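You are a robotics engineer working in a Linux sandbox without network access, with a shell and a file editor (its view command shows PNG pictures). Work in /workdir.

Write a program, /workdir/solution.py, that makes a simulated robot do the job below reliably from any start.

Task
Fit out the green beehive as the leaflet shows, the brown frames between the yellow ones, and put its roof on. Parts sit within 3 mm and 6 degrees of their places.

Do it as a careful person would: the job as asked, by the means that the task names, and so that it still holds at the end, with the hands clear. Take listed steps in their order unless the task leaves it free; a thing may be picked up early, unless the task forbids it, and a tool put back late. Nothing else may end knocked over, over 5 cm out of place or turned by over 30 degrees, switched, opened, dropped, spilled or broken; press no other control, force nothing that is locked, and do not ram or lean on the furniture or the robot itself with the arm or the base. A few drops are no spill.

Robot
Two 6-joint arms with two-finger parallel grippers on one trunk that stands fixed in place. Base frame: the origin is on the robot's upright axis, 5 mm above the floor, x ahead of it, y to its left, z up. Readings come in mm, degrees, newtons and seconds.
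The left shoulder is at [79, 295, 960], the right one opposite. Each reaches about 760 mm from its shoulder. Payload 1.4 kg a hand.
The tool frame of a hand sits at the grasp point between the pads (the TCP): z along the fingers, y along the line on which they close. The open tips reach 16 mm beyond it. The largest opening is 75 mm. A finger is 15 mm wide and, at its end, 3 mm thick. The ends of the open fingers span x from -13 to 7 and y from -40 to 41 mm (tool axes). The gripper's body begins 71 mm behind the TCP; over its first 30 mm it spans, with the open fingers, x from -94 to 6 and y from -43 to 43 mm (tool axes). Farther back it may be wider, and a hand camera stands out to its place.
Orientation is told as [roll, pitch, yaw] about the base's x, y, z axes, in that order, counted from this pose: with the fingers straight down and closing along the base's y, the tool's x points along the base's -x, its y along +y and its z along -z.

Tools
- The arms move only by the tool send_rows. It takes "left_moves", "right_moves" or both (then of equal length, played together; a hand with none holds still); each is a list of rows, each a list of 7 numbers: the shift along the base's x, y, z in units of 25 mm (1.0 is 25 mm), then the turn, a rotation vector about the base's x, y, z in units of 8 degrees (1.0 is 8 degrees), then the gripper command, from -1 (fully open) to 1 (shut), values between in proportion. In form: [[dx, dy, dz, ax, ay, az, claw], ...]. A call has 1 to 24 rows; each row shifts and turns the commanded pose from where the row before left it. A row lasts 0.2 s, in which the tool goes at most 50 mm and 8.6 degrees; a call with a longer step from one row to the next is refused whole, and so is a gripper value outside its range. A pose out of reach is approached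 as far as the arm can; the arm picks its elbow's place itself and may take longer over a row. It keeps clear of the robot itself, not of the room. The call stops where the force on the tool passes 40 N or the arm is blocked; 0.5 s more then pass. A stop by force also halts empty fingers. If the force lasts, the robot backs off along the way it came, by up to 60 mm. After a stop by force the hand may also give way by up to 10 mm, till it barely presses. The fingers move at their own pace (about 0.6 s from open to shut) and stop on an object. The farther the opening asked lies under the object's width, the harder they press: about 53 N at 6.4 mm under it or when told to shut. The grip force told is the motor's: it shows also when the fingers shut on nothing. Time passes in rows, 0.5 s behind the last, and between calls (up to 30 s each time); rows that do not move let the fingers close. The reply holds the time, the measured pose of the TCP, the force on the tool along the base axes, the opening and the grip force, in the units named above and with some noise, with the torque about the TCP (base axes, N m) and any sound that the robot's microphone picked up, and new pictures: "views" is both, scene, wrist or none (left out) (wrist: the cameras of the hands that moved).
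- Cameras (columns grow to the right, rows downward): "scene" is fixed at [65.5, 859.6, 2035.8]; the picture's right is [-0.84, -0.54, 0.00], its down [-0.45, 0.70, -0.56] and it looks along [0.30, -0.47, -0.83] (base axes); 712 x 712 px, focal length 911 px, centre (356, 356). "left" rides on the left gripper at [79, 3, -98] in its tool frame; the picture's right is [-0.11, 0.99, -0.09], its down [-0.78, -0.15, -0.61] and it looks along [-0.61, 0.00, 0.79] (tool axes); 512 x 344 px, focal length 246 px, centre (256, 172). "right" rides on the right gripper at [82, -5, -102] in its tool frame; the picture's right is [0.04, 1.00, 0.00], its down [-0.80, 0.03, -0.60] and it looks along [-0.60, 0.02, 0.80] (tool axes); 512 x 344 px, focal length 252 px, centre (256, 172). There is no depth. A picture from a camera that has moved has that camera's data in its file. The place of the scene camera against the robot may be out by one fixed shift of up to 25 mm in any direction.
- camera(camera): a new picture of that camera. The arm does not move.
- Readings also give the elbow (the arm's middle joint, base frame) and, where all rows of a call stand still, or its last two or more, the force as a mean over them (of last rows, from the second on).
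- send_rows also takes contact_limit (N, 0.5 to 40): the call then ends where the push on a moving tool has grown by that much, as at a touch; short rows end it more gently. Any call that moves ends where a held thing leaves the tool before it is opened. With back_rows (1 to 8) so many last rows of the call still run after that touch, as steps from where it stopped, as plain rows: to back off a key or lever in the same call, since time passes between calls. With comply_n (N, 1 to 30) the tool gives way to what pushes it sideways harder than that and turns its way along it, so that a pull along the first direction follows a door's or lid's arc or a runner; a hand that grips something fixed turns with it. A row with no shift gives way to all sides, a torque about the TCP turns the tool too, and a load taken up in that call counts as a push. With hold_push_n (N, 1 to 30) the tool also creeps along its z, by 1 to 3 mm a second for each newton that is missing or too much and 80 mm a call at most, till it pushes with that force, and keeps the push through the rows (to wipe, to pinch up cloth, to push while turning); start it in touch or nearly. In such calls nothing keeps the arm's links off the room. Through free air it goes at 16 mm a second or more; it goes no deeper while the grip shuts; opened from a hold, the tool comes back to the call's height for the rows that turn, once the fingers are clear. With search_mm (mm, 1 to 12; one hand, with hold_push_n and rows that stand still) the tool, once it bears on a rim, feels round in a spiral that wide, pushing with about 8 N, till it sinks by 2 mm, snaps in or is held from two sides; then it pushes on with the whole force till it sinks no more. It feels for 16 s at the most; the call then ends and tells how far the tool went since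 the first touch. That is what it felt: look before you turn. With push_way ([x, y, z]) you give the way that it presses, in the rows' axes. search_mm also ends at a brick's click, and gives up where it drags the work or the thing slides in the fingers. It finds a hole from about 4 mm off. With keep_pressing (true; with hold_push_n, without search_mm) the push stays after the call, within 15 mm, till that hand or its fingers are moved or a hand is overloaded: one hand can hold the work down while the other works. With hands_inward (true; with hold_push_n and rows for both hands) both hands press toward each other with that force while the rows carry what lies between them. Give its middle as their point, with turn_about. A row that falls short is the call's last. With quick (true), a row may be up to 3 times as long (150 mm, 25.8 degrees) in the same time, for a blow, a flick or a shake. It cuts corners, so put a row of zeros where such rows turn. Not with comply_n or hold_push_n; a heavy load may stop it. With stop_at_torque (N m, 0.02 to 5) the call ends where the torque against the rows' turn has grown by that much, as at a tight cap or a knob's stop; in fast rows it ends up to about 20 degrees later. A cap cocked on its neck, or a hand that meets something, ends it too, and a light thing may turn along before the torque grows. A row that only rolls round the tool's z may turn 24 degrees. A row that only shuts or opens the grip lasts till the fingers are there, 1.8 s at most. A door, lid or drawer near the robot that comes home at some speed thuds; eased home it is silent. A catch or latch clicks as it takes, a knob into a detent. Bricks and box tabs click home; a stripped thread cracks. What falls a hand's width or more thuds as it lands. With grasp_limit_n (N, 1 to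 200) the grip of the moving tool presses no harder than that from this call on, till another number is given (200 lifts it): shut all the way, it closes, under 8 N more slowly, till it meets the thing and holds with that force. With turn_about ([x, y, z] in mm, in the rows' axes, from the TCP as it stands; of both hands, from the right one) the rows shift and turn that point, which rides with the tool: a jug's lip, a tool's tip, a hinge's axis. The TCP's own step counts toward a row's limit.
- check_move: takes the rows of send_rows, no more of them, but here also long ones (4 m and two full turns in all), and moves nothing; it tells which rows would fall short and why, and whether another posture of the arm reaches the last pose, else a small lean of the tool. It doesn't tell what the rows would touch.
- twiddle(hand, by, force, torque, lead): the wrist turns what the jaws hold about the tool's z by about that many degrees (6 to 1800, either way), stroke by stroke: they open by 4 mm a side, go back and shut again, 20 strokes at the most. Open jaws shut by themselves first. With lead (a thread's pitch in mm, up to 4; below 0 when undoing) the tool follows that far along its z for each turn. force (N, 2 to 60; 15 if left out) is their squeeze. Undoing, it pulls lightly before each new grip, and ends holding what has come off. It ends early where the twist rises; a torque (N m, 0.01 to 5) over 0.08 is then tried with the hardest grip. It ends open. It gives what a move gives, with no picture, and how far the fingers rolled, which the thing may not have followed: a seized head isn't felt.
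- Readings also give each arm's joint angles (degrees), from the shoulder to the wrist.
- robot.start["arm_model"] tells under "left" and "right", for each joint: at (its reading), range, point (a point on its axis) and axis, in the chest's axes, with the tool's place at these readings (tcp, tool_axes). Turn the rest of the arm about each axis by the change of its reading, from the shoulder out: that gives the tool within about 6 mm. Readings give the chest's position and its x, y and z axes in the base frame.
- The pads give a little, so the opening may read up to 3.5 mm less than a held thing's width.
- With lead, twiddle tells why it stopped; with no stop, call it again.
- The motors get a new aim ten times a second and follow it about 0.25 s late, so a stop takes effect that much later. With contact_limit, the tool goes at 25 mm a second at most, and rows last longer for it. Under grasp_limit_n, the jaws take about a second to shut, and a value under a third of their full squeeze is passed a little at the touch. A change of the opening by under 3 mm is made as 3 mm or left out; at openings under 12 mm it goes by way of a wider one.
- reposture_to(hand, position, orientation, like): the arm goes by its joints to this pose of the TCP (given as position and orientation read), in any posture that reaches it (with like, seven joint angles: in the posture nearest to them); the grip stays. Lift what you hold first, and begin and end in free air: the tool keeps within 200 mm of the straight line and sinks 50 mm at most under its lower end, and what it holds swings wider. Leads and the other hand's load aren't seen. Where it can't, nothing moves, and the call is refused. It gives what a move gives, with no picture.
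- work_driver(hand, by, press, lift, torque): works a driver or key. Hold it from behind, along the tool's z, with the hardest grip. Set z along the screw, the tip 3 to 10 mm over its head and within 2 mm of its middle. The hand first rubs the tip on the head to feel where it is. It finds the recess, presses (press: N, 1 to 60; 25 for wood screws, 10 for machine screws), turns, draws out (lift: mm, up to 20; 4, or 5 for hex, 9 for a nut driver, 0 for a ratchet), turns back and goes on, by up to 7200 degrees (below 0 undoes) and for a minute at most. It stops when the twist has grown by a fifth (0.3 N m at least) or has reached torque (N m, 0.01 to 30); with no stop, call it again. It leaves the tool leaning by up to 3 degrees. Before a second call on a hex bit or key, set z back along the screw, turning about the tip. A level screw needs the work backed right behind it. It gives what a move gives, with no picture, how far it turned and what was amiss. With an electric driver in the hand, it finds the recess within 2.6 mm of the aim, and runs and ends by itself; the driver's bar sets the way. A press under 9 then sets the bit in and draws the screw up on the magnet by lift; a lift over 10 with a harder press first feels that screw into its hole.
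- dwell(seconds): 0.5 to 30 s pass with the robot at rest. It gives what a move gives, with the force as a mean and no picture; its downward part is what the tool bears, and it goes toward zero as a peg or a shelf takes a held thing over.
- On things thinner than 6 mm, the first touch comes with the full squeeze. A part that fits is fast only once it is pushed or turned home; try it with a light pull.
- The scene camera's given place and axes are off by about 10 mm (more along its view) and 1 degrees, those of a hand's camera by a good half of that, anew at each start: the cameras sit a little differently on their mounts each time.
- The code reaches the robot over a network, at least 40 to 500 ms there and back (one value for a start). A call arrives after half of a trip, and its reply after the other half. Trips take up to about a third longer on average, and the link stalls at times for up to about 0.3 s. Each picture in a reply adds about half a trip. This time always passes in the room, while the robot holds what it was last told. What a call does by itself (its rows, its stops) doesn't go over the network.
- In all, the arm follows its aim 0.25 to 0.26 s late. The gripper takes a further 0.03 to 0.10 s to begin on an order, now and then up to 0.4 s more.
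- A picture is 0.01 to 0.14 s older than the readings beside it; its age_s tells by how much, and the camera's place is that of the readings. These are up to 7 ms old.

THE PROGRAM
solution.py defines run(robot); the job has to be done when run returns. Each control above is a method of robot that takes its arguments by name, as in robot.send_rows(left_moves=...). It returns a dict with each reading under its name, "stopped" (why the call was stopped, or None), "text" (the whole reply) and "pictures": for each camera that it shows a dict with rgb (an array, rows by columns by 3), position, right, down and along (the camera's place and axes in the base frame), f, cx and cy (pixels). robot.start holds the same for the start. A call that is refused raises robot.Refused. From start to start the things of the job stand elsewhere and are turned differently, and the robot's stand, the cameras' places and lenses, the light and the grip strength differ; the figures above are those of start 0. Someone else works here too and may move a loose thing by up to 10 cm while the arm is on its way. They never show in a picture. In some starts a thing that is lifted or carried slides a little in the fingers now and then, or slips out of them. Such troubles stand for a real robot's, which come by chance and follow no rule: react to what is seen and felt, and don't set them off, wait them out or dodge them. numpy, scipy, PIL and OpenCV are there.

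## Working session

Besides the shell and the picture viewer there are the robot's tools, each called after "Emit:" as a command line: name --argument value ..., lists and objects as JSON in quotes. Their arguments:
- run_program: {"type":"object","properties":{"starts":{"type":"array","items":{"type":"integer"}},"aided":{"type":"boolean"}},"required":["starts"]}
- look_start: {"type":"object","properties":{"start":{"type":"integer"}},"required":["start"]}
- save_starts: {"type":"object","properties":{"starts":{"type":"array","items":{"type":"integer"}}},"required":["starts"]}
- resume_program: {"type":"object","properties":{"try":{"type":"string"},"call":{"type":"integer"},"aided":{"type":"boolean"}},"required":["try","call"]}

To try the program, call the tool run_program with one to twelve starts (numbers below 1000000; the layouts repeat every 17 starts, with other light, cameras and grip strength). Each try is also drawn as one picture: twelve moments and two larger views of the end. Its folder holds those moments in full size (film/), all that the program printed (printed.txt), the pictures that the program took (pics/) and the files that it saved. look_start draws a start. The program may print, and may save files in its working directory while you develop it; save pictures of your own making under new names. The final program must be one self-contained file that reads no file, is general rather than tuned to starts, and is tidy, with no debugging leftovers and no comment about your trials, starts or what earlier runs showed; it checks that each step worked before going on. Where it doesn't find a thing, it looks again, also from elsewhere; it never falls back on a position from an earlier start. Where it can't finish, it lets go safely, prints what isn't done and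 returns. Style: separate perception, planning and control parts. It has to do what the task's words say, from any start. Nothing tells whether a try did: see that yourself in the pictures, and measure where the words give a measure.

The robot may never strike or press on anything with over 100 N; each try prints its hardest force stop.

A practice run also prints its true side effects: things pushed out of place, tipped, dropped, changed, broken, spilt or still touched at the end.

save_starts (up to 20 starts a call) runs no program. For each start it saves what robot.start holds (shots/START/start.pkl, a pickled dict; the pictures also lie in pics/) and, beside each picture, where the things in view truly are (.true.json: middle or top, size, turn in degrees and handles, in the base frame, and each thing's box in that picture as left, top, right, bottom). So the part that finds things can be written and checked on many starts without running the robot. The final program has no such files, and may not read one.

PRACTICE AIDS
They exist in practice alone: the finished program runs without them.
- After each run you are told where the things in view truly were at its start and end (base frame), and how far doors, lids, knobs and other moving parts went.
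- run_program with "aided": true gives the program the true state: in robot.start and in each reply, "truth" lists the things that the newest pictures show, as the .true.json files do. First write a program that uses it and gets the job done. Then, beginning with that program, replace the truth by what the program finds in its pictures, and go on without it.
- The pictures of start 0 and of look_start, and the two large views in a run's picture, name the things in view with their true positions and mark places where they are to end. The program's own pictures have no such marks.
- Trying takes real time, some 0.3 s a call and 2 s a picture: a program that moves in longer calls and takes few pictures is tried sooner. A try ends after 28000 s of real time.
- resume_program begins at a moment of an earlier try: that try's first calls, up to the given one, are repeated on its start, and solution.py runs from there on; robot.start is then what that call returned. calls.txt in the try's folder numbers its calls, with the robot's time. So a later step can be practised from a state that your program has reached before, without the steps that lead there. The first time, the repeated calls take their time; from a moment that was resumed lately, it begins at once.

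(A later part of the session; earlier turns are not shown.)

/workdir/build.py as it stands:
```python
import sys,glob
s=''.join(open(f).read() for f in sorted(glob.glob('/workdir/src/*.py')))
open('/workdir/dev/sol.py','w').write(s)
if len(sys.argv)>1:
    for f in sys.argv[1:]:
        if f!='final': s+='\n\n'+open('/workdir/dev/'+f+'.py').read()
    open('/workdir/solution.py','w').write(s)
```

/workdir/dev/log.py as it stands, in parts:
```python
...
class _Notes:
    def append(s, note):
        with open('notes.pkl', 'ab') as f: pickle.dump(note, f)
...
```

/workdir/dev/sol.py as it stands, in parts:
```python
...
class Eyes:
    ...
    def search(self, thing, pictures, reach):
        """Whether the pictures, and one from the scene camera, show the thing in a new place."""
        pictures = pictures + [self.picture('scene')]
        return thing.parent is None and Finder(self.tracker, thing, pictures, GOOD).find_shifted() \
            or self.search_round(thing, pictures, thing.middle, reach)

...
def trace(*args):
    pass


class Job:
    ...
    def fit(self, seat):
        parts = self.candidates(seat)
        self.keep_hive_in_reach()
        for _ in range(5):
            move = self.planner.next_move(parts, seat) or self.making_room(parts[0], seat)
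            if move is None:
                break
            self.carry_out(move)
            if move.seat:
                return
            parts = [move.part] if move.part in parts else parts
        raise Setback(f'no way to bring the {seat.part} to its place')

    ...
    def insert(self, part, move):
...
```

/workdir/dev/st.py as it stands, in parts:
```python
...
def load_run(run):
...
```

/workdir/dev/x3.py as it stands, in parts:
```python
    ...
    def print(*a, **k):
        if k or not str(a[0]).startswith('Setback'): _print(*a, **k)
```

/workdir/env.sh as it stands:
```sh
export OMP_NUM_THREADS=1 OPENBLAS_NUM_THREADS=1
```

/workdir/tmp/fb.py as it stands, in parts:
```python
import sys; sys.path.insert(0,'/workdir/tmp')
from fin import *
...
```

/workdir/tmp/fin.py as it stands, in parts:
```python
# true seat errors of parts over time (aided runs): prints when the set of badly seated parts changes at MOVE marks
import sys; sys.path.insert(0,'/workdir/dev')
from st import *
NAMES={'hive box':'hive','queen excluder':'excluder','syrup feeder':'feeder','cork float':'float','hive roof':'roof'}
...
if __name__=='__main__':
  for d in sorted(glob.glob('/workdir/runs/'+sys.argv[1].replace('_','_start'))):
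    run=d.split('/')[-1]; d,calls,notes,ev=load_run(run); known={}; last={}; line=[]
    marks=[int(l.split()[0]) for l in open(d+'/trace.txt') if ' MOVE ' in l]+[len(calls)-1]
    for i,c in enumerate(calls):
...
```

```bash
cd /workdir; . ./env.sh; cat > tmp/dr.py <<'E'
# summary of test drops: what followed each
import sys; sys.path.insert(0,'/workdir/dev'); sys.path.insert(0,'/workdir/tmp')
from fin import *
import re
for d in sorted(glob.glob('/workdir/runs/'+sys.argv[1].replace('_','_start'))):
    run=d.split('/')[-1]; d,calls,notes,ev=load_run(run); L=[l for l in open(d+'/trace.txt') if l[0].isdigit()]
    for k,l in enumerate(L):
        if 'DROP' not in l: continue
        i=int(l.split()[0]); name=re.search('DROP (.*) (lift|carry)',l).group(1); out=[]
        for c in calls[i+1:i+70]:
            tr=[t for t in (c[2].get('truth') or []) if NAMES.get(t['name'],t['name'])==name] if isinstance(c[2],dict) else []
            if tr: out+=[f"({t['centre'][0]:.0f},{t['centre'][1]:.0f},{t['centre'][2]:.0f} t{t.get('tilt',0):.0f})" for t in tr if len(tr)==1 or t.get('tilt',0)>3]; break
        for m in L[k+2:]:
            if ' MOVE ' in m: p=m.split("'"); out.append(f"[{p[1][:4]} {p[3].split(' [')[0]} {p[4].strip(', ')} {p[5].split(' [')[0]}]")
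            elif 'SETBACK' in m: out.append('!'+' '.join(m.split()[2:]).replace('the ','').replace(name,'').replace('to its place','')[:26])
            elif 'sought '+name in m: out.append('peer' if 'peered' in m else 'scoured' if 'scoured' in m else 'found' if 'True' in m else '?')
            if 'SEATED '+name in m or 'DROP' in m or len(out)>17: out.append(m.split()[0]+(' OK' if 'SEATED '+name in m else '')); break
        print(run[-4:],i,re.sub(' +',' ',l.split('DROP')[1].split(']')[0]),*out)
    load_run.cache_clear()
E
python tmp/dr.py '022_*'
```

```text
1004 225  vent slide lift [357. 158. 68. (352,159,796 t1) [vent r-32 w15 4.2 seat] ! is not where it was found [vent r-35 w15 7.2 seat] 281 OK
1004 404  excluder lift [ 527. -299. 192. (522,-298,808 t0) found [excl r52 w12 4.5 seat] 471 OK
1004 992  crown board lift [ 330. -347. 53. (328,-349,752 t0) !honey frame does not sit r [hone l48 w18 10.3 seat] found [crow r40 w16 3.7 seat] 1204 OK
1004 1338  roof carry [ 335. -205. 213. (248,-209,771 t180) ? ? ! is lost ? ? ! is lost ? ? ! is lost ? ? ! is lost
1005 90  landing board lift [334. -23. 52. (331,-26,745 t0) found [land r32 w10 1.0 seat] 139 OK
1005 313  feeder carry [ 530. -258. 214. (536,-256,888 t26) ? ? ! is lost ? ? ! is lost ? ? ! is lost ? ? ! is lost ? ? ! is lost ? ? 667
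1005 1038  brood frame lift [ 456. -493. 203. found [broo r44 w19 1.6 seat] ! catches on something [broo r44 w20 1.9 seat] ! catches on something [broo r44 w20 4.9 seat] ! catches on something [broo r44 w20 9.9 seat] ! catches on something [broo r43 w20 28.8 l80 w19] [broo l81 w20 6.3 r52 w19] [broo r53 w20 17.2 seat] ! catches on something [broo r53 w20 26.2 seat] ! catches on something [broo r53 w20 37.2 seat] ! catches on something [broo r53 w20 50.2 seat] 1207
1005 1560  feed bung carry [ 561. -267. 186. (557,-269,896 t23) found [feed r24 w42 0.7 seat] 1590 OK
1006 138  entrance slide carry [369. 54. 144. (303,53,743 t90) peer found [entr l84 w14 13.1 r72 w41] [entr r73 w41 6.4 l44 w14] [entr l42 w14 2.2 seat] 245 OK
1006 549  float carry [443. 131. 308. (381,175,744 t101) ? peer found [floa l132 w12 12.7 r44 w12] [floa r44 w12 1.2 seat] 641 OK
1006 838  honey frame lift [ 563. -190. 195. found [hone r52 w18 3.1 seat] ! does not go in [hone r51 w19 3.0 seat] 1014 OK
1006 1234  cell plug lift [320. -2. 52. (326,-10,743 t0) found [cell l20 w31 1.0 seat] 1286 OK
1007 161  vent slide lift [360. 246. 65. (327,109,765 t180) peer found [vent l144 w4 8.2 r44 w14] [vent r43 w14 2.0 seat] 243 OK
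1007 503  excluder carry [ 578. -110. 226. (604,-161,895 t60) ? ? ! is lost ? ? ! is lost ? ? ! is lost ? ? ! is lost [broo r36 w18 2.0 seat] [broo r40 w18 1.5 seat] !no way to bring honey fram !no way to bring honey fram !no way to bring honey fram 919
1007 1000  crown board carry [ 483. -137. 390. (378,-217,751 t2) found [feed r-12 w40 0.3 seat] [cell r-0 w31 0.1 seat] [roof l48 w16 2.5 seat] 1208
1007 1208  roof lift [588. 380. 94. (571,371,766 t0) found [roof l48 w16 3.0 seat] 1257 OK
1008 86  landing board lift [371. -17. 49. (368,-17,745 t0) found [land r8 w9 0.2 seat] 137 OK
1008 520  brood frame lift [ 505. -240. 189. found [broo r44 w18 2.0 seat] 580 OK
1008 848  feed bung carry [ 439. -106. 171. (6,-346,6 t0) ? ? ! is lost ? ? ! is lost ? ? ! is lost ? ? ! is lost [cell r32 w30 2.6 seat] [roof l32 w16 10.7 table] [roof r48 w16 2.8 seat]
1009 104  entrance slide lift [340. 254. 74. (358,261,748 t103) peer found [entr l132 w39 15.5 r44 w13] [entr r43 w14 1.6 seat] 196 OK
1009 389  float carry [605. 206. 218. (714,273,743 t101) peer found [hive l12 w15 0.3 haul] [floa l-60 w11 24.9 r56 w11] [floa r56 w12 3.5 seat] 507 OK
1009 748  honey frame lift [669. -49. 188. found [hone r76 w17 13.5 l36 w17] [hone l35 w18 0.5 seat] 850 OK
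1009 1115  cell plug lift [442. -36. 53. (450,-50,742 t0) found [cell l-36 w30 1.4 seat] 1169 OK
```

```bash
cd /workdir; . ./env.sh; python tmp/fin.py '022_100[4689]' | cut -c1-330; tmp/ev 022_1004 900 1130 | grep -v "sought\|SEATED .*slide" | cut -c1-80 | head -24
```

```text
022_start1004 777:{'honey9': [0, -1, 19, -1, 0]} 975:{} 1745:{'roof13': [306, -213, -136, 30, 180]} worst (np.float64(397.2), 'roof')
022_start1006 975:{'honey8': [3, 1, 7, -1, 0]} 1014:{} 1370:{} worst (np.float64(2.6), 'roof')
022_start1008 1260:{'feed 11': [263, -531, -873, 0, 0]} worst (np.float64(1055.0), 'feed bung')
022_start1009 166:{'landi0': [0, -3, 0, -1, 0]} 196:{} 425:{'landi0': [1, -4, 0, 0, 2]} 1321:{} worst (np.float64(1.9), 'crown board')
915 SEATED excluder [-0.1 -0.5 -0.1 -0.0 -0.3 0.0]
938 SEATED brood frame [0.8 0.4 0.0 -0.1 -0.4 0.1]
946 SEATED brood frame [-0.9 0.4 0.4 -0.0 0.2 -0.0]
967 SEATED honey frame [2.1 -0.7 0.2 0.0 -0.7 0.1]
975 SEATED honey frame [-0.4 -0.4 0.2 0.0 -0.0 0.0]
975 MOVE ('crown board', 'r40 w16 [0.0 0.0 20.1]', 2.8, 'seat')
992 HEARD DROP crown board lift [ 330. -347. 53.] 0.0
992 SETBACK test drop
1012 SEATED landing board [0.0 -0.7 0.2 -0.2 0.0 0.2]
1042 SEATED float [1.3 0.1 -0.1 0.2 -0.3 -0.3]
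1048 SEATED brood frame [-0.8 0.2 0.4 -0.0 0.1 -0.1]
1068 SEATED honey frame [2.2 -0.3 0.4 0.2 -0.1 -0.1]
1083 SEATED honey frame [-3.8 -0.2 -0.2 0.4 3.8 -0.4]
1083 SETBACK the honey frame does not sit right
1083 MOVE ('honey frame', 'l48 w18 [0.0 0.0 104.2]', 10.3, 'seat')
1109 SEATED honey frame [-0.2 0.0 0.0 0.1 0.0 -0.1]
```

```bash
cd /workdir; . ./env.sh; python build.py log tr
```

```text
(no output)
```

Emit:
run_program --starts '[102,103,104,105,106,107,108,109,110,111,112,113]' --aided true

```text
start 102: the program ran to its end; ended at 2740 s after 1222 calls; force stops 0; side effects: none; picture: runs/023_start102/film.png
truly, at the start (base frame, mm): hive box middle [517.0, 131.0, 809.0], turned -81.0 degrees; honey frame middle [744.0, -174.0, 810.0], turned -49.0 degrees; brood frame middle [667.0, -84.0, 810.0], turned 131.0 degrees; brood frame middle [693.0, -114.0, 810.0], turned -49.0 degrees; honey frame middle [770.0, -204.0, 810.0], turned -49.0 degrees; queen excluder middle [719.0, -144.0, 805.0], turned 131.0 degrees; syrup feeder middle [315.0, 261.0, 778.0], turned -166.0 degrees; cork float middle [387.0, 362.0, 774.0], turned -70.0 degrees; crown board middle [502.0, -210.0, 748.0], turned -85.0 degrees; cell plug middle [358.0, 66.0, 748.0], turned -65.0 degrees; feed bung middle [371.0, 12.0, 748.0], turned -106.0 degrees; hive roof middle [384.0, 508.0, 767.0], turned 0.0 degrees; entrance slide middle [567.0, 350.0, 772.0], turned -8.0 degrees; vent slide middle [511.0, 360.0, 772.0], turned 152.0 degrees; landing board middle [340.0, 141.0, 746.0], turned -91.0 degrees; slide holder middle [538.0, 360.0, 750.0], turned -8.0 degrees
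truly, at the end (base frame, mm): hive box middle [516.0, 130.0, 809.0], turned -82.0 degrees; honey frame middle [533.0, 121.0, 818.0], turned 98.0 degrees; brood frame middle [530.0, 155.0, 818.0], turned 98.0 degrees; brood frame middle [525.0, 190.0, 818.0], turned 98.0 degrees; honey frame middle [520.0, 225.0, 818.0], turned 98.0 degrees; queen excluder middle [539.0, 93.0, 812.0], turned 98.0 degrees; syrup feeder middle [544.0, 51.0, 829.0], turned -82.0 degrees; cork float middle [542.0, 52.0, 829.0], turned -82.0 degrees; crown board middle [493.0, -207.0, 748.0], turned -59.0 degrees; cell plug middle [358.0, 66.0, 748.0], turned -65.0 degrees; feed bung middle [371.0, 12.0, 748.0], turned -106.0 degrees; hive roof middle [384.0, 508.0, 767.0], turned 0.0 degrees; entrance slide middle [440.0, 172.0, 788.0], turned -82.0 degrees; vent slide middle [456.0, 64.0, 788.0], turned -82.0 degrees; landing board middle [426.0, 169.0, 755.0], turned -81.0 degrees; slide holder middle [539.0, 362.0, 750.0], turned -9.0 degrees
Setback: the crown board is not where it was.
Setback: the crown board is not where it was.
Setback: the crown board is not where it was.
Setback: the crown board is not where it was.
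Setback: the crown board is not where it was.
Setback: the crown board is not where it was.
Setback: the crown board is not where it was.
Setback: the crown board is not where it was.
Not done: crown board, feed bung, cell plug, roof
calls 1223 cpu 470 rss 487

start 103: the program ran to its end; ended at 2413 s after 1520 calls; force stops 0; side effects: none; picture: runs/023_start103/film.png
truly, at the start (base frame, mm): hive box middle [589.0, -38.0, 813.0], turned -102.0 degrees; honey frame middle [535.0, -336.0, 814.0], turned 108.0 degrees; brood frame middle [499.0, -223.0, 814.0], turned -73.0 degrees; brood frame middle [511.0, -261.0, 814.0], turned 108.0 degrees; honey frame middle [547.0, -373.0, 814.0], turned 108.0 degrees; queen excluder middle [523.0, -298.0, 808.0], turned 108.0 degrees; syrup feeder middle [612.0, 168.0, 782.0], turned -88.0 degrees; cork float middle [459.0, 168.0, 778.0], turned -104.0 degrees; crown board middle [325.0, -347.0, 752.0], turned -107.0 degrees; cell plug middle [418.0, -129.0, 752.0], turned -93.0 degrees; feed bung middle [351.0, -11.0, 752.0], turned -99.0 degrees; hive roof middle [575.0, 321.0, 771.0], turned -5.0 degrees; entrance slide middle [344.0, 95.0, 775.0], turned -99.0 degrees; vent slide middle [353.0, 157.0, 775.0], turned -99.0 degrees; landing board middle [419.0, 33.0, 750.0], turned -128.0 degrees; slide holder middle [354.0, 125.0, 752.0], turned -99.0 degrees
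truly, at the end (base frame, mm): hive box middle [558.0, -24.0, 813.0], turned -117.0 degrees; hive roof middle [573.0, -33.0, 906.0], turned -117.0 degrees; entrance slide middle [519.0, 54.0, 792.0], turned -117.0 degrees; vent slide middle [470.0, -44.0, 792.0], turned -117.0 degrees; landing board middle [506.0, 59.0, 758.0], turned -116.0 degrees; frame rest middle [523.0, -298.0, 799.0], turned -72.0 degrees; slide holder middle [350.0, 129.0, 752.0], turned -97.0 degrees
Setback: the honey frame does not go in.
Setback: the honey frame does not go in.
Setback: the honey frame does not go in.
Setback: the honey frame does not go in.
calls 1521 cpu 327 rss 1752

start 104: the program ran to its end; ended at 1796 s after 1018 calls; force stops 0; side effects: none; picture: runs/023_start104/film.png
truly, at the start (base frame, mm): hive box middle [528.0, -132.0, 810.0], turned -101.0 degrees; honey frame middle [475.0, -373.0, 812.0], turned 80.0 degrees; brood frame middle [483.0, -332.0, 812.0], turned 80.0 degrees; brood frame middle [454.0, -494.0, 812.0], turned 80.0 degrees; honey frame middle [461.0, -453.0, 812.0], turned 80.0 degrees; queen excluder middle [468.0, -413.0, 806.0], turned 80.0 degrees; syrup feeder middle [384.0, 155.0, 779.0], turned 156.0 degrees; cork float middle [473.0, 120.0, 774.0], turned -98.0 degrees; crown board middle [291.0, -411.0, 747.0], turned -95.0 degrees; cell plug middle [326.0, -230.0, 747.0], turned -131.0 degrees; feed bung middle [366.0, -142.0, 747.0], turned -109.0 degrees; hive roof middle [627.0, 247.0, 767.0], turned -14.0 degrees; entrance slide middle [659.0, 52.0, 771.0], turned -36.0 degrees; vent slide middle [606.0, 90.0, 771.0], turned -36.0 degrees; landing board middle [331.0, -25.0, 745.0],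 turned -101.0 degrees; frame rest middle [468.0, -413.0, 796.0], turned -100.0 degrees
truly, at the end (base frame, mm): hive box middle [528.0, -132.0, 810.0], turned -100.0 degrees; hive roof middle [543.0, -135.0, 908.0], turned 80.0 degrees; entrance slide middle [466.0, -65.0, 789.0], turned -100.0 degrees; vent slide middle [446.0, -177.0, 789.0], turned -100.0 degrees; landing board middle [452.0, -63.0, 754.0], turned -101.0 degrees; frame rest middle [468.0, -413.0, 796.0], turned -100.0 degrees
Setback: the float is not where it was.
Setback: the right arm was stopped: stopped in row 7 (right hand): the held thing left the tool; the commanded pose is now the measured one.
calls 1019 cpu 238 rss 980

start 105: the program ran to its end; ended at 2360 s after 1298 calls; force stops 0; side effects: none; picture: runs/023_start105/film.png
truly, at the start (base frame, mm): hive box middle [561.0, 63.0, 803.0], turned -90.0 degrees; honey frame middle [558.0, -193.0, 805.0], turned 81.0 degrees; brood frame middle [552.0, -231.0, 805.0], turned 81.0 degrees; brood frame middle [534.0, -346.0, 805.0], turned -99.0 degrees; honey frame middle [540.0, -307.0, 805.0], turned -99.0 degrees; queen excluder middle [546.0, -269.0, 799.0], turned 81.0 degrees; syrup feeder middle [419.0, 238.0, 773.0], turned 137.0 degrees; cork float middle [304.0, 218.0, 769.0], turned -167.0 degrees; crown board middle [371.0, -301.0, 744.0], turned -87.0 degrees; cell plug middle [321.0, -5.0, 743.0], turned -85.0 degrees; feed bung middle [383.0, 23.0, 743.0], turned -98.0 degrees; hive roof middle [431.0, 420.0, 762.0], turned 5.0 degrees; entrance slide middle [525.0, 301.0, 767.0], turned -20.0 degrees; vent slide middle [590.0, 304.0, 767.0], turned -179.0 degrees; landing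 board middle [314.0, 86.0, 742.0], turned -98.0 degrees; frame rest middle [546.0, -269.0, 790.0], turned -99.0 degrees
truly, at the end (base frame, mm): hive box middle [533.0, 67.0, 803.0], turned -75.0 degrees; hive roof middle [547.0, 72.0, 895.0], turned -75.0 degrees; entrance slide middle [454.0, 99.0, 783.0], turned -75.0 degrees; vent slide middle [482.0, -6.0, 783.0], turned -75.0 degrees; landing board middle [441.0, 95.0, 750.0], turned -75.0 degrees; frame rest middle [546.0, -269.0, 790.0], turned -99.0 degrees
Setback: the feeder does not go in.
Setback: the float does not sit right.
calls 1299 cpu 316 rss 760

start 106: the program ran to its end; ended at 1735 s after 982 calls; force stops 0; side effects: none; picture: runs/023_start106/film.png
truly, at the start (base frame, mm): hive box middle [547.0, -77.0, 807.0], turned -69.0 degrees; honey frame middle [466.0, -385.0, 809.0], turned -117.0 degrees; brood frame middle [519.0, -281.0, 809.0], turned -117.0 degrees; brood frame middle [501.0, -316.0, 809.0], turned -117.0 degrees; honey frame middle [449.0, -419.0, 809.0], turned -117.0 degrees; queen excluder middle [484.0, -350.0, 803.0], turned 63.0 degrees; syrup feeder middle [603.0, 197.0, 777.0], turned -119.0 degrees; cork float middle [465.0, 191.0, 773.0], turned -83.0 degrees; crown board middle [302.0, -307.0, 748.0], turned -98.0 degrees; cell plug middle [386.0, -9.0, 747.0], turned -115.0 degrees; feed bung middle [307.0, -59.0, 747.0], turned -85.0 degrees; hive roof middle [568.0, 373.0, 766.0], turned -9.0 degrees; entrance slide middle [345.0, 189.0, 771.0], turned -106.0 degrees; vent slide middle [361.0, 243.0, 771.0], turned -106.0 degrees; landing board middle [412.0, 94.0, 746.0], turned -111.0 degrees; slide holder middle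 [359.0, 214.0, 749.0], turned -106.0 degrees
truly, at the end (base frame, mm): hive box middle [546.0, -78.0, 807.0], turned -70.0 degrees; hive roof middle [559.0, -72.0, 899.0], turned -70.0 degrees; entrance slide middle [464.0, -55.0, 787.0], turned -70.0 degrees; vent slide middle [501.0, -155.0, 787.0], turned -70.0 degrees; landing board middle [451.0, -59.0, 754.0], turned -69.0 degrees; frame rest middle [484.0, -350.0, 794.0], turned -117.0 degrees; slide holder middle [356.0, 215.0, 749.0], turned -105.0 degrees
calls 983 cpu 268 rss 1436

start 107: the program ran to its end; ended at 1713 s after 1022 calls; force stops 0; side effects: none; picture: runs/023_start107/film.png
truly, at the start (base frame, mm): hive box middle [564.0, -67.0, 805.0], turned -86.0 degrees; honey frame middle [496.0, -277.0, 806.0], turned 86.0 degrees; brood frame middle [498.0, -239.0, 806.0], turned 86.0 degrees; brood frame middle [490.0, -352.0, 806.0], turned 86.0 degrees; honey frame middle [487.0, -389.0, 806.0], turned 86.0 degrees; queen excluder middle [493.0, -314.0, 801.0], turned 86.0 degrees; syrup feeder middle [582.0, 127.0, 776.0], turned -83.0 degrees; cork float middle [454.0, 164.0, 772.0], turned -112.0 degrees; crown board middle [307.0, -350.0, 747.0], turned -111.0 degrees; cell plug middle [294.0, -134.0, 746.0], turned -97.0 degrees; feed bung middle [342.0, -175.0, 746.0], turned -116.0 degrees; hive roof middle [544.0, 320.0, 765.0], turned 3.0 degrees; entrance slide middle [339.0, 117.0, 770.0], turned 105.0 degrees; vent slide middle [355.0, 164.0, 770.0], turned 81.0 degrees; landing board middle [370.0, -16.0, 745.0], turned -65.0 degrees; slide holder middle [348.0, 146.0, 749.0], turned -99.0 degrees
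truly, at the end (base frame, mm): hive box middle [531.0, -72.0, 805.0], turned -101.0 degrees; hive roof middle [546.0, -76.0, 895.0], turned -101.0 degrees; entrance slide middle [475.0, -11.0, 785.0], turned -101.0 degrees; vent slide middle [455.0, -113.0, 785.0], turned -101.0 degrees; landing board middle [463.0, -8.0, 753.0], turned -101.0 degrees; frame rest middle [493.0, -314.0, 792.0], turned -94.0 degrees; slide holder middle [351.0, 146.0, 749.0], turned -99.0 degrees
calls 1023 cpu 272 rss 466

start 108: the program ran to its end; ended at 1958 s after 1164 calls; force stops 0; side effects: none; picture: runs/023_start108/film.png
truly, at the start (base frame, mm): hive box middle [520.0, 150.0, 800.0], turned -59.0 degrees; honey frame middle [669.0, -55.0, 801.0], turned 63.0 degrees; brood frame middle [619.0, -154.0, 801.0], turned -117.0 degrees; brood frame middle [636.0, -121.0, 801.0], turned 63.0 degrees; honey frame middle [686.0, -22.0, 801.0], turned -117.0 degrees; queen excluder middle [653.0, -88.0, 796.0], turned 63.0 degrees; syrup feeder middle [446.0, 363.0, 771.0], turned 79.0 degrees; cork float middle [603.0, 422.0, 767.0], turned 126.0 degrees; crown board middle [469.0, -202.0, 743.0], turned -77.0 degrees; cell plug middle [444.0, -39.0, 742.0], turned -95.0 degrees; feed bung middle [381.0, -13.0, 742.0], turned -130.0 degrees; hive roof middle [442.0, 544.0, 760.0], turned 36.0 degrees; entrance slide middle [341.0, 251.0, 765.0], turned 113.0 degrees; vent slide middle [314.0, 296.0, 765.0], turned -68.0 degrees; landing board middle [348.0, 155.0, 741.0], turned -75.0 degrees; slide holder middle [329.0, 271.0, 744.0], turned -68.0 degrees
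truly, at the end (base frame, mm): hive box middle [519.0, 150.0, 800.0], turned -59.0 degrees; hive roof middle [532.0, 158.0, 888.0], turned -59.0 degrees; entrance slide middle [438.0, 158.0, 781.0], turned -59.0 degrees; vent slide middle [491.0, 70.0, 781.0], turned -59.0 degrees; landing board middle [427.0, 151.0, 749.0], turned -59.0 degrees; slide holder middle [329.0, 272.0, 744.0], turned -66.0 degrees
Setback: the honey frame is not where it was.
Setback: the honey frame is not where it was.
calls 1165 cpu 379 rss 598

start 109: the program ran to its end; ended at 2068 s after 1163 calls; force stops 0; side effects: none; picture: runs/023_start109/film.png
truly, at the start (base frame, mm): hive box middle [540.0, -38.0, 819.0], turned -97.0 degrees; honey frame middle [525.0, -322.0, 820.0], turned 72.0 degrees; brood frame middle [513.0, -360.0, 820.0], turned 72.0 degrees; brood frame middle [489.0, -436.0, 820.0], turned 72.0 degrees; honey frame middle [476.0, -474.0, 820.0], turned 72.0 degrees; queen excluder middle [501.0, -398.0, 814.0], turned 72.0 degrees; syrup feeder middle [346.0, 140.0, 788.0], turned 176.0 degrees; cork float middle [617.0, 146.0, 783.0], turned 94.0 degrees; crown board middle [304.0, -356.0, 757.0], turned -98.0 degrees; cell plug middle [291.0, -95.0, 757.0], turned -117.0 degrees; feed bung middle [362.0, -182.0, 757.0], turned -62.0 degrees; hive roof middle [513.0, 320.0, 776.0], turned 3.0 degrees; entrance slide middle [423.0, 168.0, 781.0], turned -180.0 degrees; vent slide middle [488.0, 168.0, 781.0], turned -180.0 degrees; landing board middle [338.0, 6.0, 755.0], turned -104.0 degrees; frame rest middle [501.0, -398.0, 805.0], turned -108.0 degrees
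truly, at the end (base frame, mm): hive box middle [511.0, -49.0, 819.0], turned -110.0 degrees; hive roof middle [525.0, -56.0, 914.0], turned -110.0 degrees; entrance slide middle [462.0, 23.0, 798.0], turned -110.0 degrees; vent slide middle [425.0, -80.0, 798.0], turned -110.0 degrees; landing board middle [449.0, 29.0, 763.0], turned -110.0 degrees; frame rest middle [501.0, -398.0, 805.0], turned -108.0 degrees
Setback: the landing board does not sit right.
Setback: the crown board is not where it was.
calls 1164 cpu 276 rss 1316

start 110: the program ran to its end; ended at 1473 s after 982 calls; force stops 0; side effects: none; picture: runs/023_start110/film.png
truly, at the start (base frame, mm): hive box middle [554.0, -62.0, 822.0], turned -106.0 degrees; honey frame middle [515.0, -339.0, 823.0], turned 90.0 degrees; brood frame middle [514.0, -461.0, 823.0], turned -90.0 degrees; brood frame middle [514.0, -421.0, 823.0], turned 90.0 degrees; honey frame middle [515.0, -298.0, 823.0], turned -90.0 degrees; queen excluder middle [515.0, -380.0, 817.0], turned 90.0 degrees; syrup feeder middle [609.0, 127.0, 790.0], turned -96.0 degrees; cork float middle [466.0, 176.0, 786.0], turned -104.0 degrees; crown board middle [334.0, -340.0, 759.0], turned -108.0 degrees; cell plug middle [405.0, -124.0, 758.0], turned -90.0 degrees; feed bung middle [304.0, -101.0, 758.0], turned -98.0 degrees; hive roof middle [609.0, 297.0, 778.0], turned -13.0 degrees; entrance slide middle [362.0, 118.0, 783.0], turned -94.0 degrees; vent slide middle [367.0, 180.0, 783.0], turned -94.0 degrees; landing board middle [386.0, -31.0, 757.0], turned -119.0 degrees; frame rest middle [515.0, -380.0, 808.0], turned -90.0 degrees
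truly, at the end (base frame, mm): hive box middle [554.0, -62.0, 822.0], turned -106.0 degrees; hive roof middle [570.0, -66.0, 919.0], turned -106.0 degrees; entrance slide middle [499.0, 10.0, 800.0], turned -106.0 degrees; vent slide middle [468.0, -99.0, 800.0], turned -106.0 degrees; landing board middle [485.0, 14.0, 765.0], turned -106.0 degrees; frame rest middle [515.0, -380.0, 808.0], turned -90.0 degrees; slide holder middle [369.0, 150.0, 759.0], turned -93.0 degrees
calls 983 cpu 232 rss 1741

start 111: the program ran to its end; ended at 1771 s after 1103 calls; force stops 0; side effects: none; picture: runs/023_start111/film.png
truly, at the start (base frame, mm): hive box middle [550.0, -103.0, 824.0], turned -98.0 degrees; honey frame middle [498.0, -335.0, 826.0], turned 76.0 degrees; brood frame middle [508.0, -296.0, 826.0], turned 76.0 degrees; brood frame middle [469.0, -452.0, 826.0], turned 76.0 degrees; honey frame middle [479.0, -413.0, 826.0], turned 76.0 degrees; queen excluder middle [488.0, -374.0, 820.0], turned -105.0 degrees; syrup feeder middle [609.0, 170.0, 793.0], turned -102.0 degrees; cork float middle [329.0, 158.0, 789.0], turned 171.0 degrees; crown board middle [293.0, -385.0, 763.0], turned -101.0 degrees; cell plug middle [271.0, -201.0, 762.0], turned -110.0 degrees; feed bung middle [337.0, -74.0, 762.0], turned -128.0 degrees; hive roof middle [500.0, 346.0, 782.0], turned -22.0 degrees; entrance slide middle [470.0, 178.0, 787.0], turned -1.0 degrees; vent slide middle [414.0, 179.0, 787.0], turned -1.0 degrees; landing board middle [317.0, 31.0, 761.0], turned -136.0 degrees; frame rest middle [488.0, -374.0, 811.0], turned -104.0 degrees
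truly, at the end (base frame, mm): hive box middle [551.0, -103.0, 824.0], turned -98.0 degrees; hive roof middle [566.0, -106.0, 920.0], turned -98.0 degrees; entrance slide middle [488.0, -40.0, 804.0], turned -98.0 degrees; vent slide middle [473.0, -151.0, 804.0], turned -98.0 degrees; landing board middle [474.0, -39.0, 769.0], turned -98.0 degrees; frame rest middle [488.0, -374.0, 811.0], turned -104.0 degrees; slide holder middle [433.0, 187.0, 763.0], turned -2.0 degrees
Setback: the honey frame does not go in.
Setback: the hive is not where it was.
calls 1104 cpu 321 rss 401

start 112: the program ran to its end; ended at 1998 s after 900 calls; force stops 0; side effects: none; picture: runs/023_start112/film.png
truly, at the start (base frame, mm): hive box middle [526.0, -90.0, 810.0], turned -105.0 degrees; honey frame middle [502.0, -384.0, 811.0], turned 109.0 degrees; brood frame middle [541.0, -493.0, 811.0], turned 109.0 degrees; brood frame middle [528.0, -457.0, 811.0], turned 109.0 degrees; honey frame middle [489.0, -348.0, 811.0], turned 109.0 degrees; queen excluder middle [515.0, -420.0, 806.0], turned 109.0 degrees; syrup feeder middle [605.0, 106.0, 780.0], turned -98.0 degrees; cork float middle [451.0, 123.0, 776.0], turned -97.0 degrees; crown board middle [315.0, -383.0, 750.0], turned -91.0 degrees; cell plug middle [370.0, -234.0, 750.0], turned -63.0 degrees; feed bung middle [309.0, -139.0, 750.0], turned -92.0 degrees; hive roof middle [521.0, 297.0, 769.0], turned -30.0 degrees; entrance slide middle [348.0, 94.0, 773.0], turned -102.0 degrees; vent slide middle [360.0, 150.0, 773.0], turned -102.0 degrees; landing board middle [317.0, -2.0, 748.0], turned -106.0 degrees; frame rest middle [515.0, -420.0, 796.0], turned -71.0 degrees
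truly, at the end (base frame, mm): hive box middle [526.0, -90.0, 810.0], turned -106.0 degrees; honey frame middle [539.0, -106.0, 818.0], turned 74.0 degrees; brood frame middle [547.0, -73.0, 818.0], turned 74.0 degrees; brood frame middle [558.0, -40.0, 818.0], turned 74.0 degrees; honey frame middle [566.0, -6.0, 818.0], turned 74.0 degrees; queen excluder middle [530.0, -133.0, 813.0], turned 74.0 degrees; syrup feeder middle [520.0, -172.0, 829.0], turned -106.0 degrees; cork float middle [520.0, -171.0, 829.0], turned -105.0 degrees; crown board middle [237.0, -392.0, 750.0], turned -89.0 degrees; cell plug middle [370.0, -234.0, 750.0], turned -63.0 degrees; feed bung middle [309.0, -139.0, 750.0], turned -92.0 degrees; hive roof middle [521.0, 297.0, 769.0], turned -30.0 degrees; entrance slide middle [474.0, -22.0, 790.0], turned -106.0 degrees; vent slide middle [445.0, -126.0, 790.0], turned -106.0 degrees; landing board middle [461.0, -19.0, 756.0], turned -105.0 degrees; frame rest middle [515.0, -420.0, 796.0], turned -71.0 degrees
Setback: the crown board is not where it was.
Setback: the float does not sit right.
Setback: the float is not between the fingers.
Setback: the float is not where it was.
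Setback: the float is lost.
Setback: the float is lost.
Setback: the float is lost.
Setback: the float is lost.
Setback: the float is lost.
Not done: float, crown board, feed bung, cell plug, roof
calls 901 cpu 465 rss 573

start 113: the program ran to its end; ended at 650 s after 334 calls; force stops 0; side effects: none; picture: runs/023_start113/film.png
truly, at the start (base frame, mm): hive box middle [570.0, -90.0, 816.0], turned -94.0 degrees; honey frame middle [530.0, -384.0, 818.0], turned -123.0 degrees; brood frame middle [552.0, -350.0, 818.0], turned 57.0 degrees; brood frame middle [486.0, -451.0, 818.0], turned 57.0 degrees; honey frame middle [464.0, -485.0, 818.0], turned 57.0 degrees; queen excluder middle [508.0, -418.0, 812.0], turned 57.0 degrees; syrup feeder middle [689.0, 107.0, 785.0], turned -111.0 degrees; cork float middle [367.0, 93.0, 781.0], turned -21.0 degrees; crown board middle [305.0, -343.0, 755.0], turned -106.0 degrees; cell plug middle [356.0, -154.0, 754.0], turned -99.0 degrees; feed bung middle [336.0, -74.0, 754.0], turned -97.0 degrees; hive roof middle [623.0, 298.0, 774.0], turned -27.0 degrees; entrance slide middle [452.0, 174.0, 778.0], turned 146.0 degrees; vent slide middle [500.0, 142.0, 778.0], turned 146.0 degrees; landing board middle [415.0, -5.0, 752.0], turned -98.0 degrees; frame rest middle [508.0, -418.0, 803.0], turned -123.0 degrees
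truly, at the end (base frame, mm): hive box middle [604.0, -108.0, 816.0], turned -94.0 degrees; honey frame middle [530.0, -384.0, 818.0], turned -123.0 degrees; brood frame middle [552.0, -350.0, 818.0], turned 57.0 degrees; brood frame middle [486.0, -451.0, 818.0], turned 57.0 degrees; honey frame middle [464.0, -485.0, 818.0], turned 57.0 degrees; queen excluder middle [508.0, -418.0, 812.0], turned 57.0 degrees; syrup feeder middle [689.0, 107.0, 785.0], turned -111.0 degrees; cork float middle [367.0, 93.0, 781.0], turned -21.0 degrees; crown board middle [305.0, -343.0, 755.0], turned -106.0 degrees; cell plug middle [356.0, -154.0, 754.0], turned -99.0 degrees; feed bung middle [336.0, -74.0, 754.0], turned -97.0 degrees; hive roof middle [623.0, 298.0, 774.0], turned -27.0 degrees; entrance slide middle [452.0, 174.0, 778.0], turned 146.0 degrees; vent slide middle [500.0, 142.0, 778.0], turned 146.0 degrees; landing board middle [437.0, -53.0, 752.0], turned -100.0 degrees; frame rest middle [508.0, -418.0, 803.0], turned -123.0 degrees
Setback: the landing board hangs askew.
Setback: the landing board does not go home.
Setback: the landing board hangs askew.
Setback: the landing board hangs askew.
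Setback: the landing board hangs askew.
Setback: the landing board hangs askew.
Setback: the landing board does not go home.
Setback: the landing board hangs askew.
Not done: landing board, entrance slide, vent slide, feeder, float, excluder, brood frame, brood frame, honey frame, honey frame, crown board, feed bung, cell plug, roof
calls 335 cpu 123 rss 320
```

```bash
cd /workdir; . ./env.sh; ls; ls runs | tail -20; wc -l src/*.py; python tmp/fin.py '023_*'
```

```text
bak
build.py
dev
env.sh
pics
runs
shots
solution.py
src
start0
tmp
021_start98
021_start99
022_start1004
022_start1005
022_start1006
022_start1007
022_start1008
022_start1009
023_start102
023_start103
023_start104
023_start105
023_start106
023_start107
023_start108
023_start109
023_start110
023_start111
023_start112
023_start113
   205 src/a_geometry.py
   222 src/b_shapes.py
   342 src/c_belief.py
   807 src/d_vision.py
   676 src/e_planning.py
   408 src/g_control.py
   411 src/h_job.py
  3071 total
023_start102 1222:{'crown10': [331, -86, -140, 23, 0], 'feed 11': [15, -208, -138, 0, 0], 'cell 12': [99, -182, -138, 0, 0], 'roof13': [-393, -95, -136, 82, 0]} worst (np.float64(426.2), 'roof')
023_start103 657:{'honey8': [3, 0, 7, -1, 1]} 1111:{} 1520:{} worst (np.float64(2.3), 'honey frame')
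023_start104 861:{'feed 11': [2, -1, 3, 0, 1]} 1018:{'feed 11': [1, -1, 3, 0, 1]} worst (np.float64(3.1), 'feed bung')
023_start105 1298:{} worst (np.float64(2.2), 'feed bung')
023_start106 982:{} worst (np.float64(2.5), 'entrance slide')
023_start107 1022:{} worst (np.float64(1.8), 'cell plug')
023_start108 1164:{} worst (np.float64(1.9), 'feed bung')
023_start109 107:{'landi0': [-1, -4, 0, -1, 2]} 342:{} 1163:{} worst (np.float64(2.3), 'entrance slide')
023_start110 982:{} worst (np.float64(2.0), 'entrance slide')
023_start111 729:{'honey9': [-1, 0, 6, -1, 1]} 778:{} 1103:{} worst (np.float64(2.1), 'entrance slide')
023_start112 900:{'crown10': [370, -211, -137, 17, 0], 'feed 11': [26, -242, -136, 0, 0], 'cell 12': [238, -127, -136, 0, 0], 'roof13': [-371, -128, -133, 76, 0]} worst (np.float64(447.4), 'crown board')
023_start113 334:{'landi0': [10, -86, -8, -6, 0], 'entra1': [-218, -102, -17, 60, 0], 'vent 2': [-301, -52, -17, 60, 0], 'feede3': [-304, 53, -52, -17, 0], 'float4': [-268, -267, -56, 73, 0], 'exclu5': [273, -91, -7, -29, 0], 'crown10': [255, -299, -141, -12, 0], 'feed 11': [-99, -318, -141, 0, 0], 'cell 12': [122, -261, -141, 0, 0], 'roof13': [-406, -26, -138, 67, 0]} worst (np.float64(429.9), 'roof')
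```

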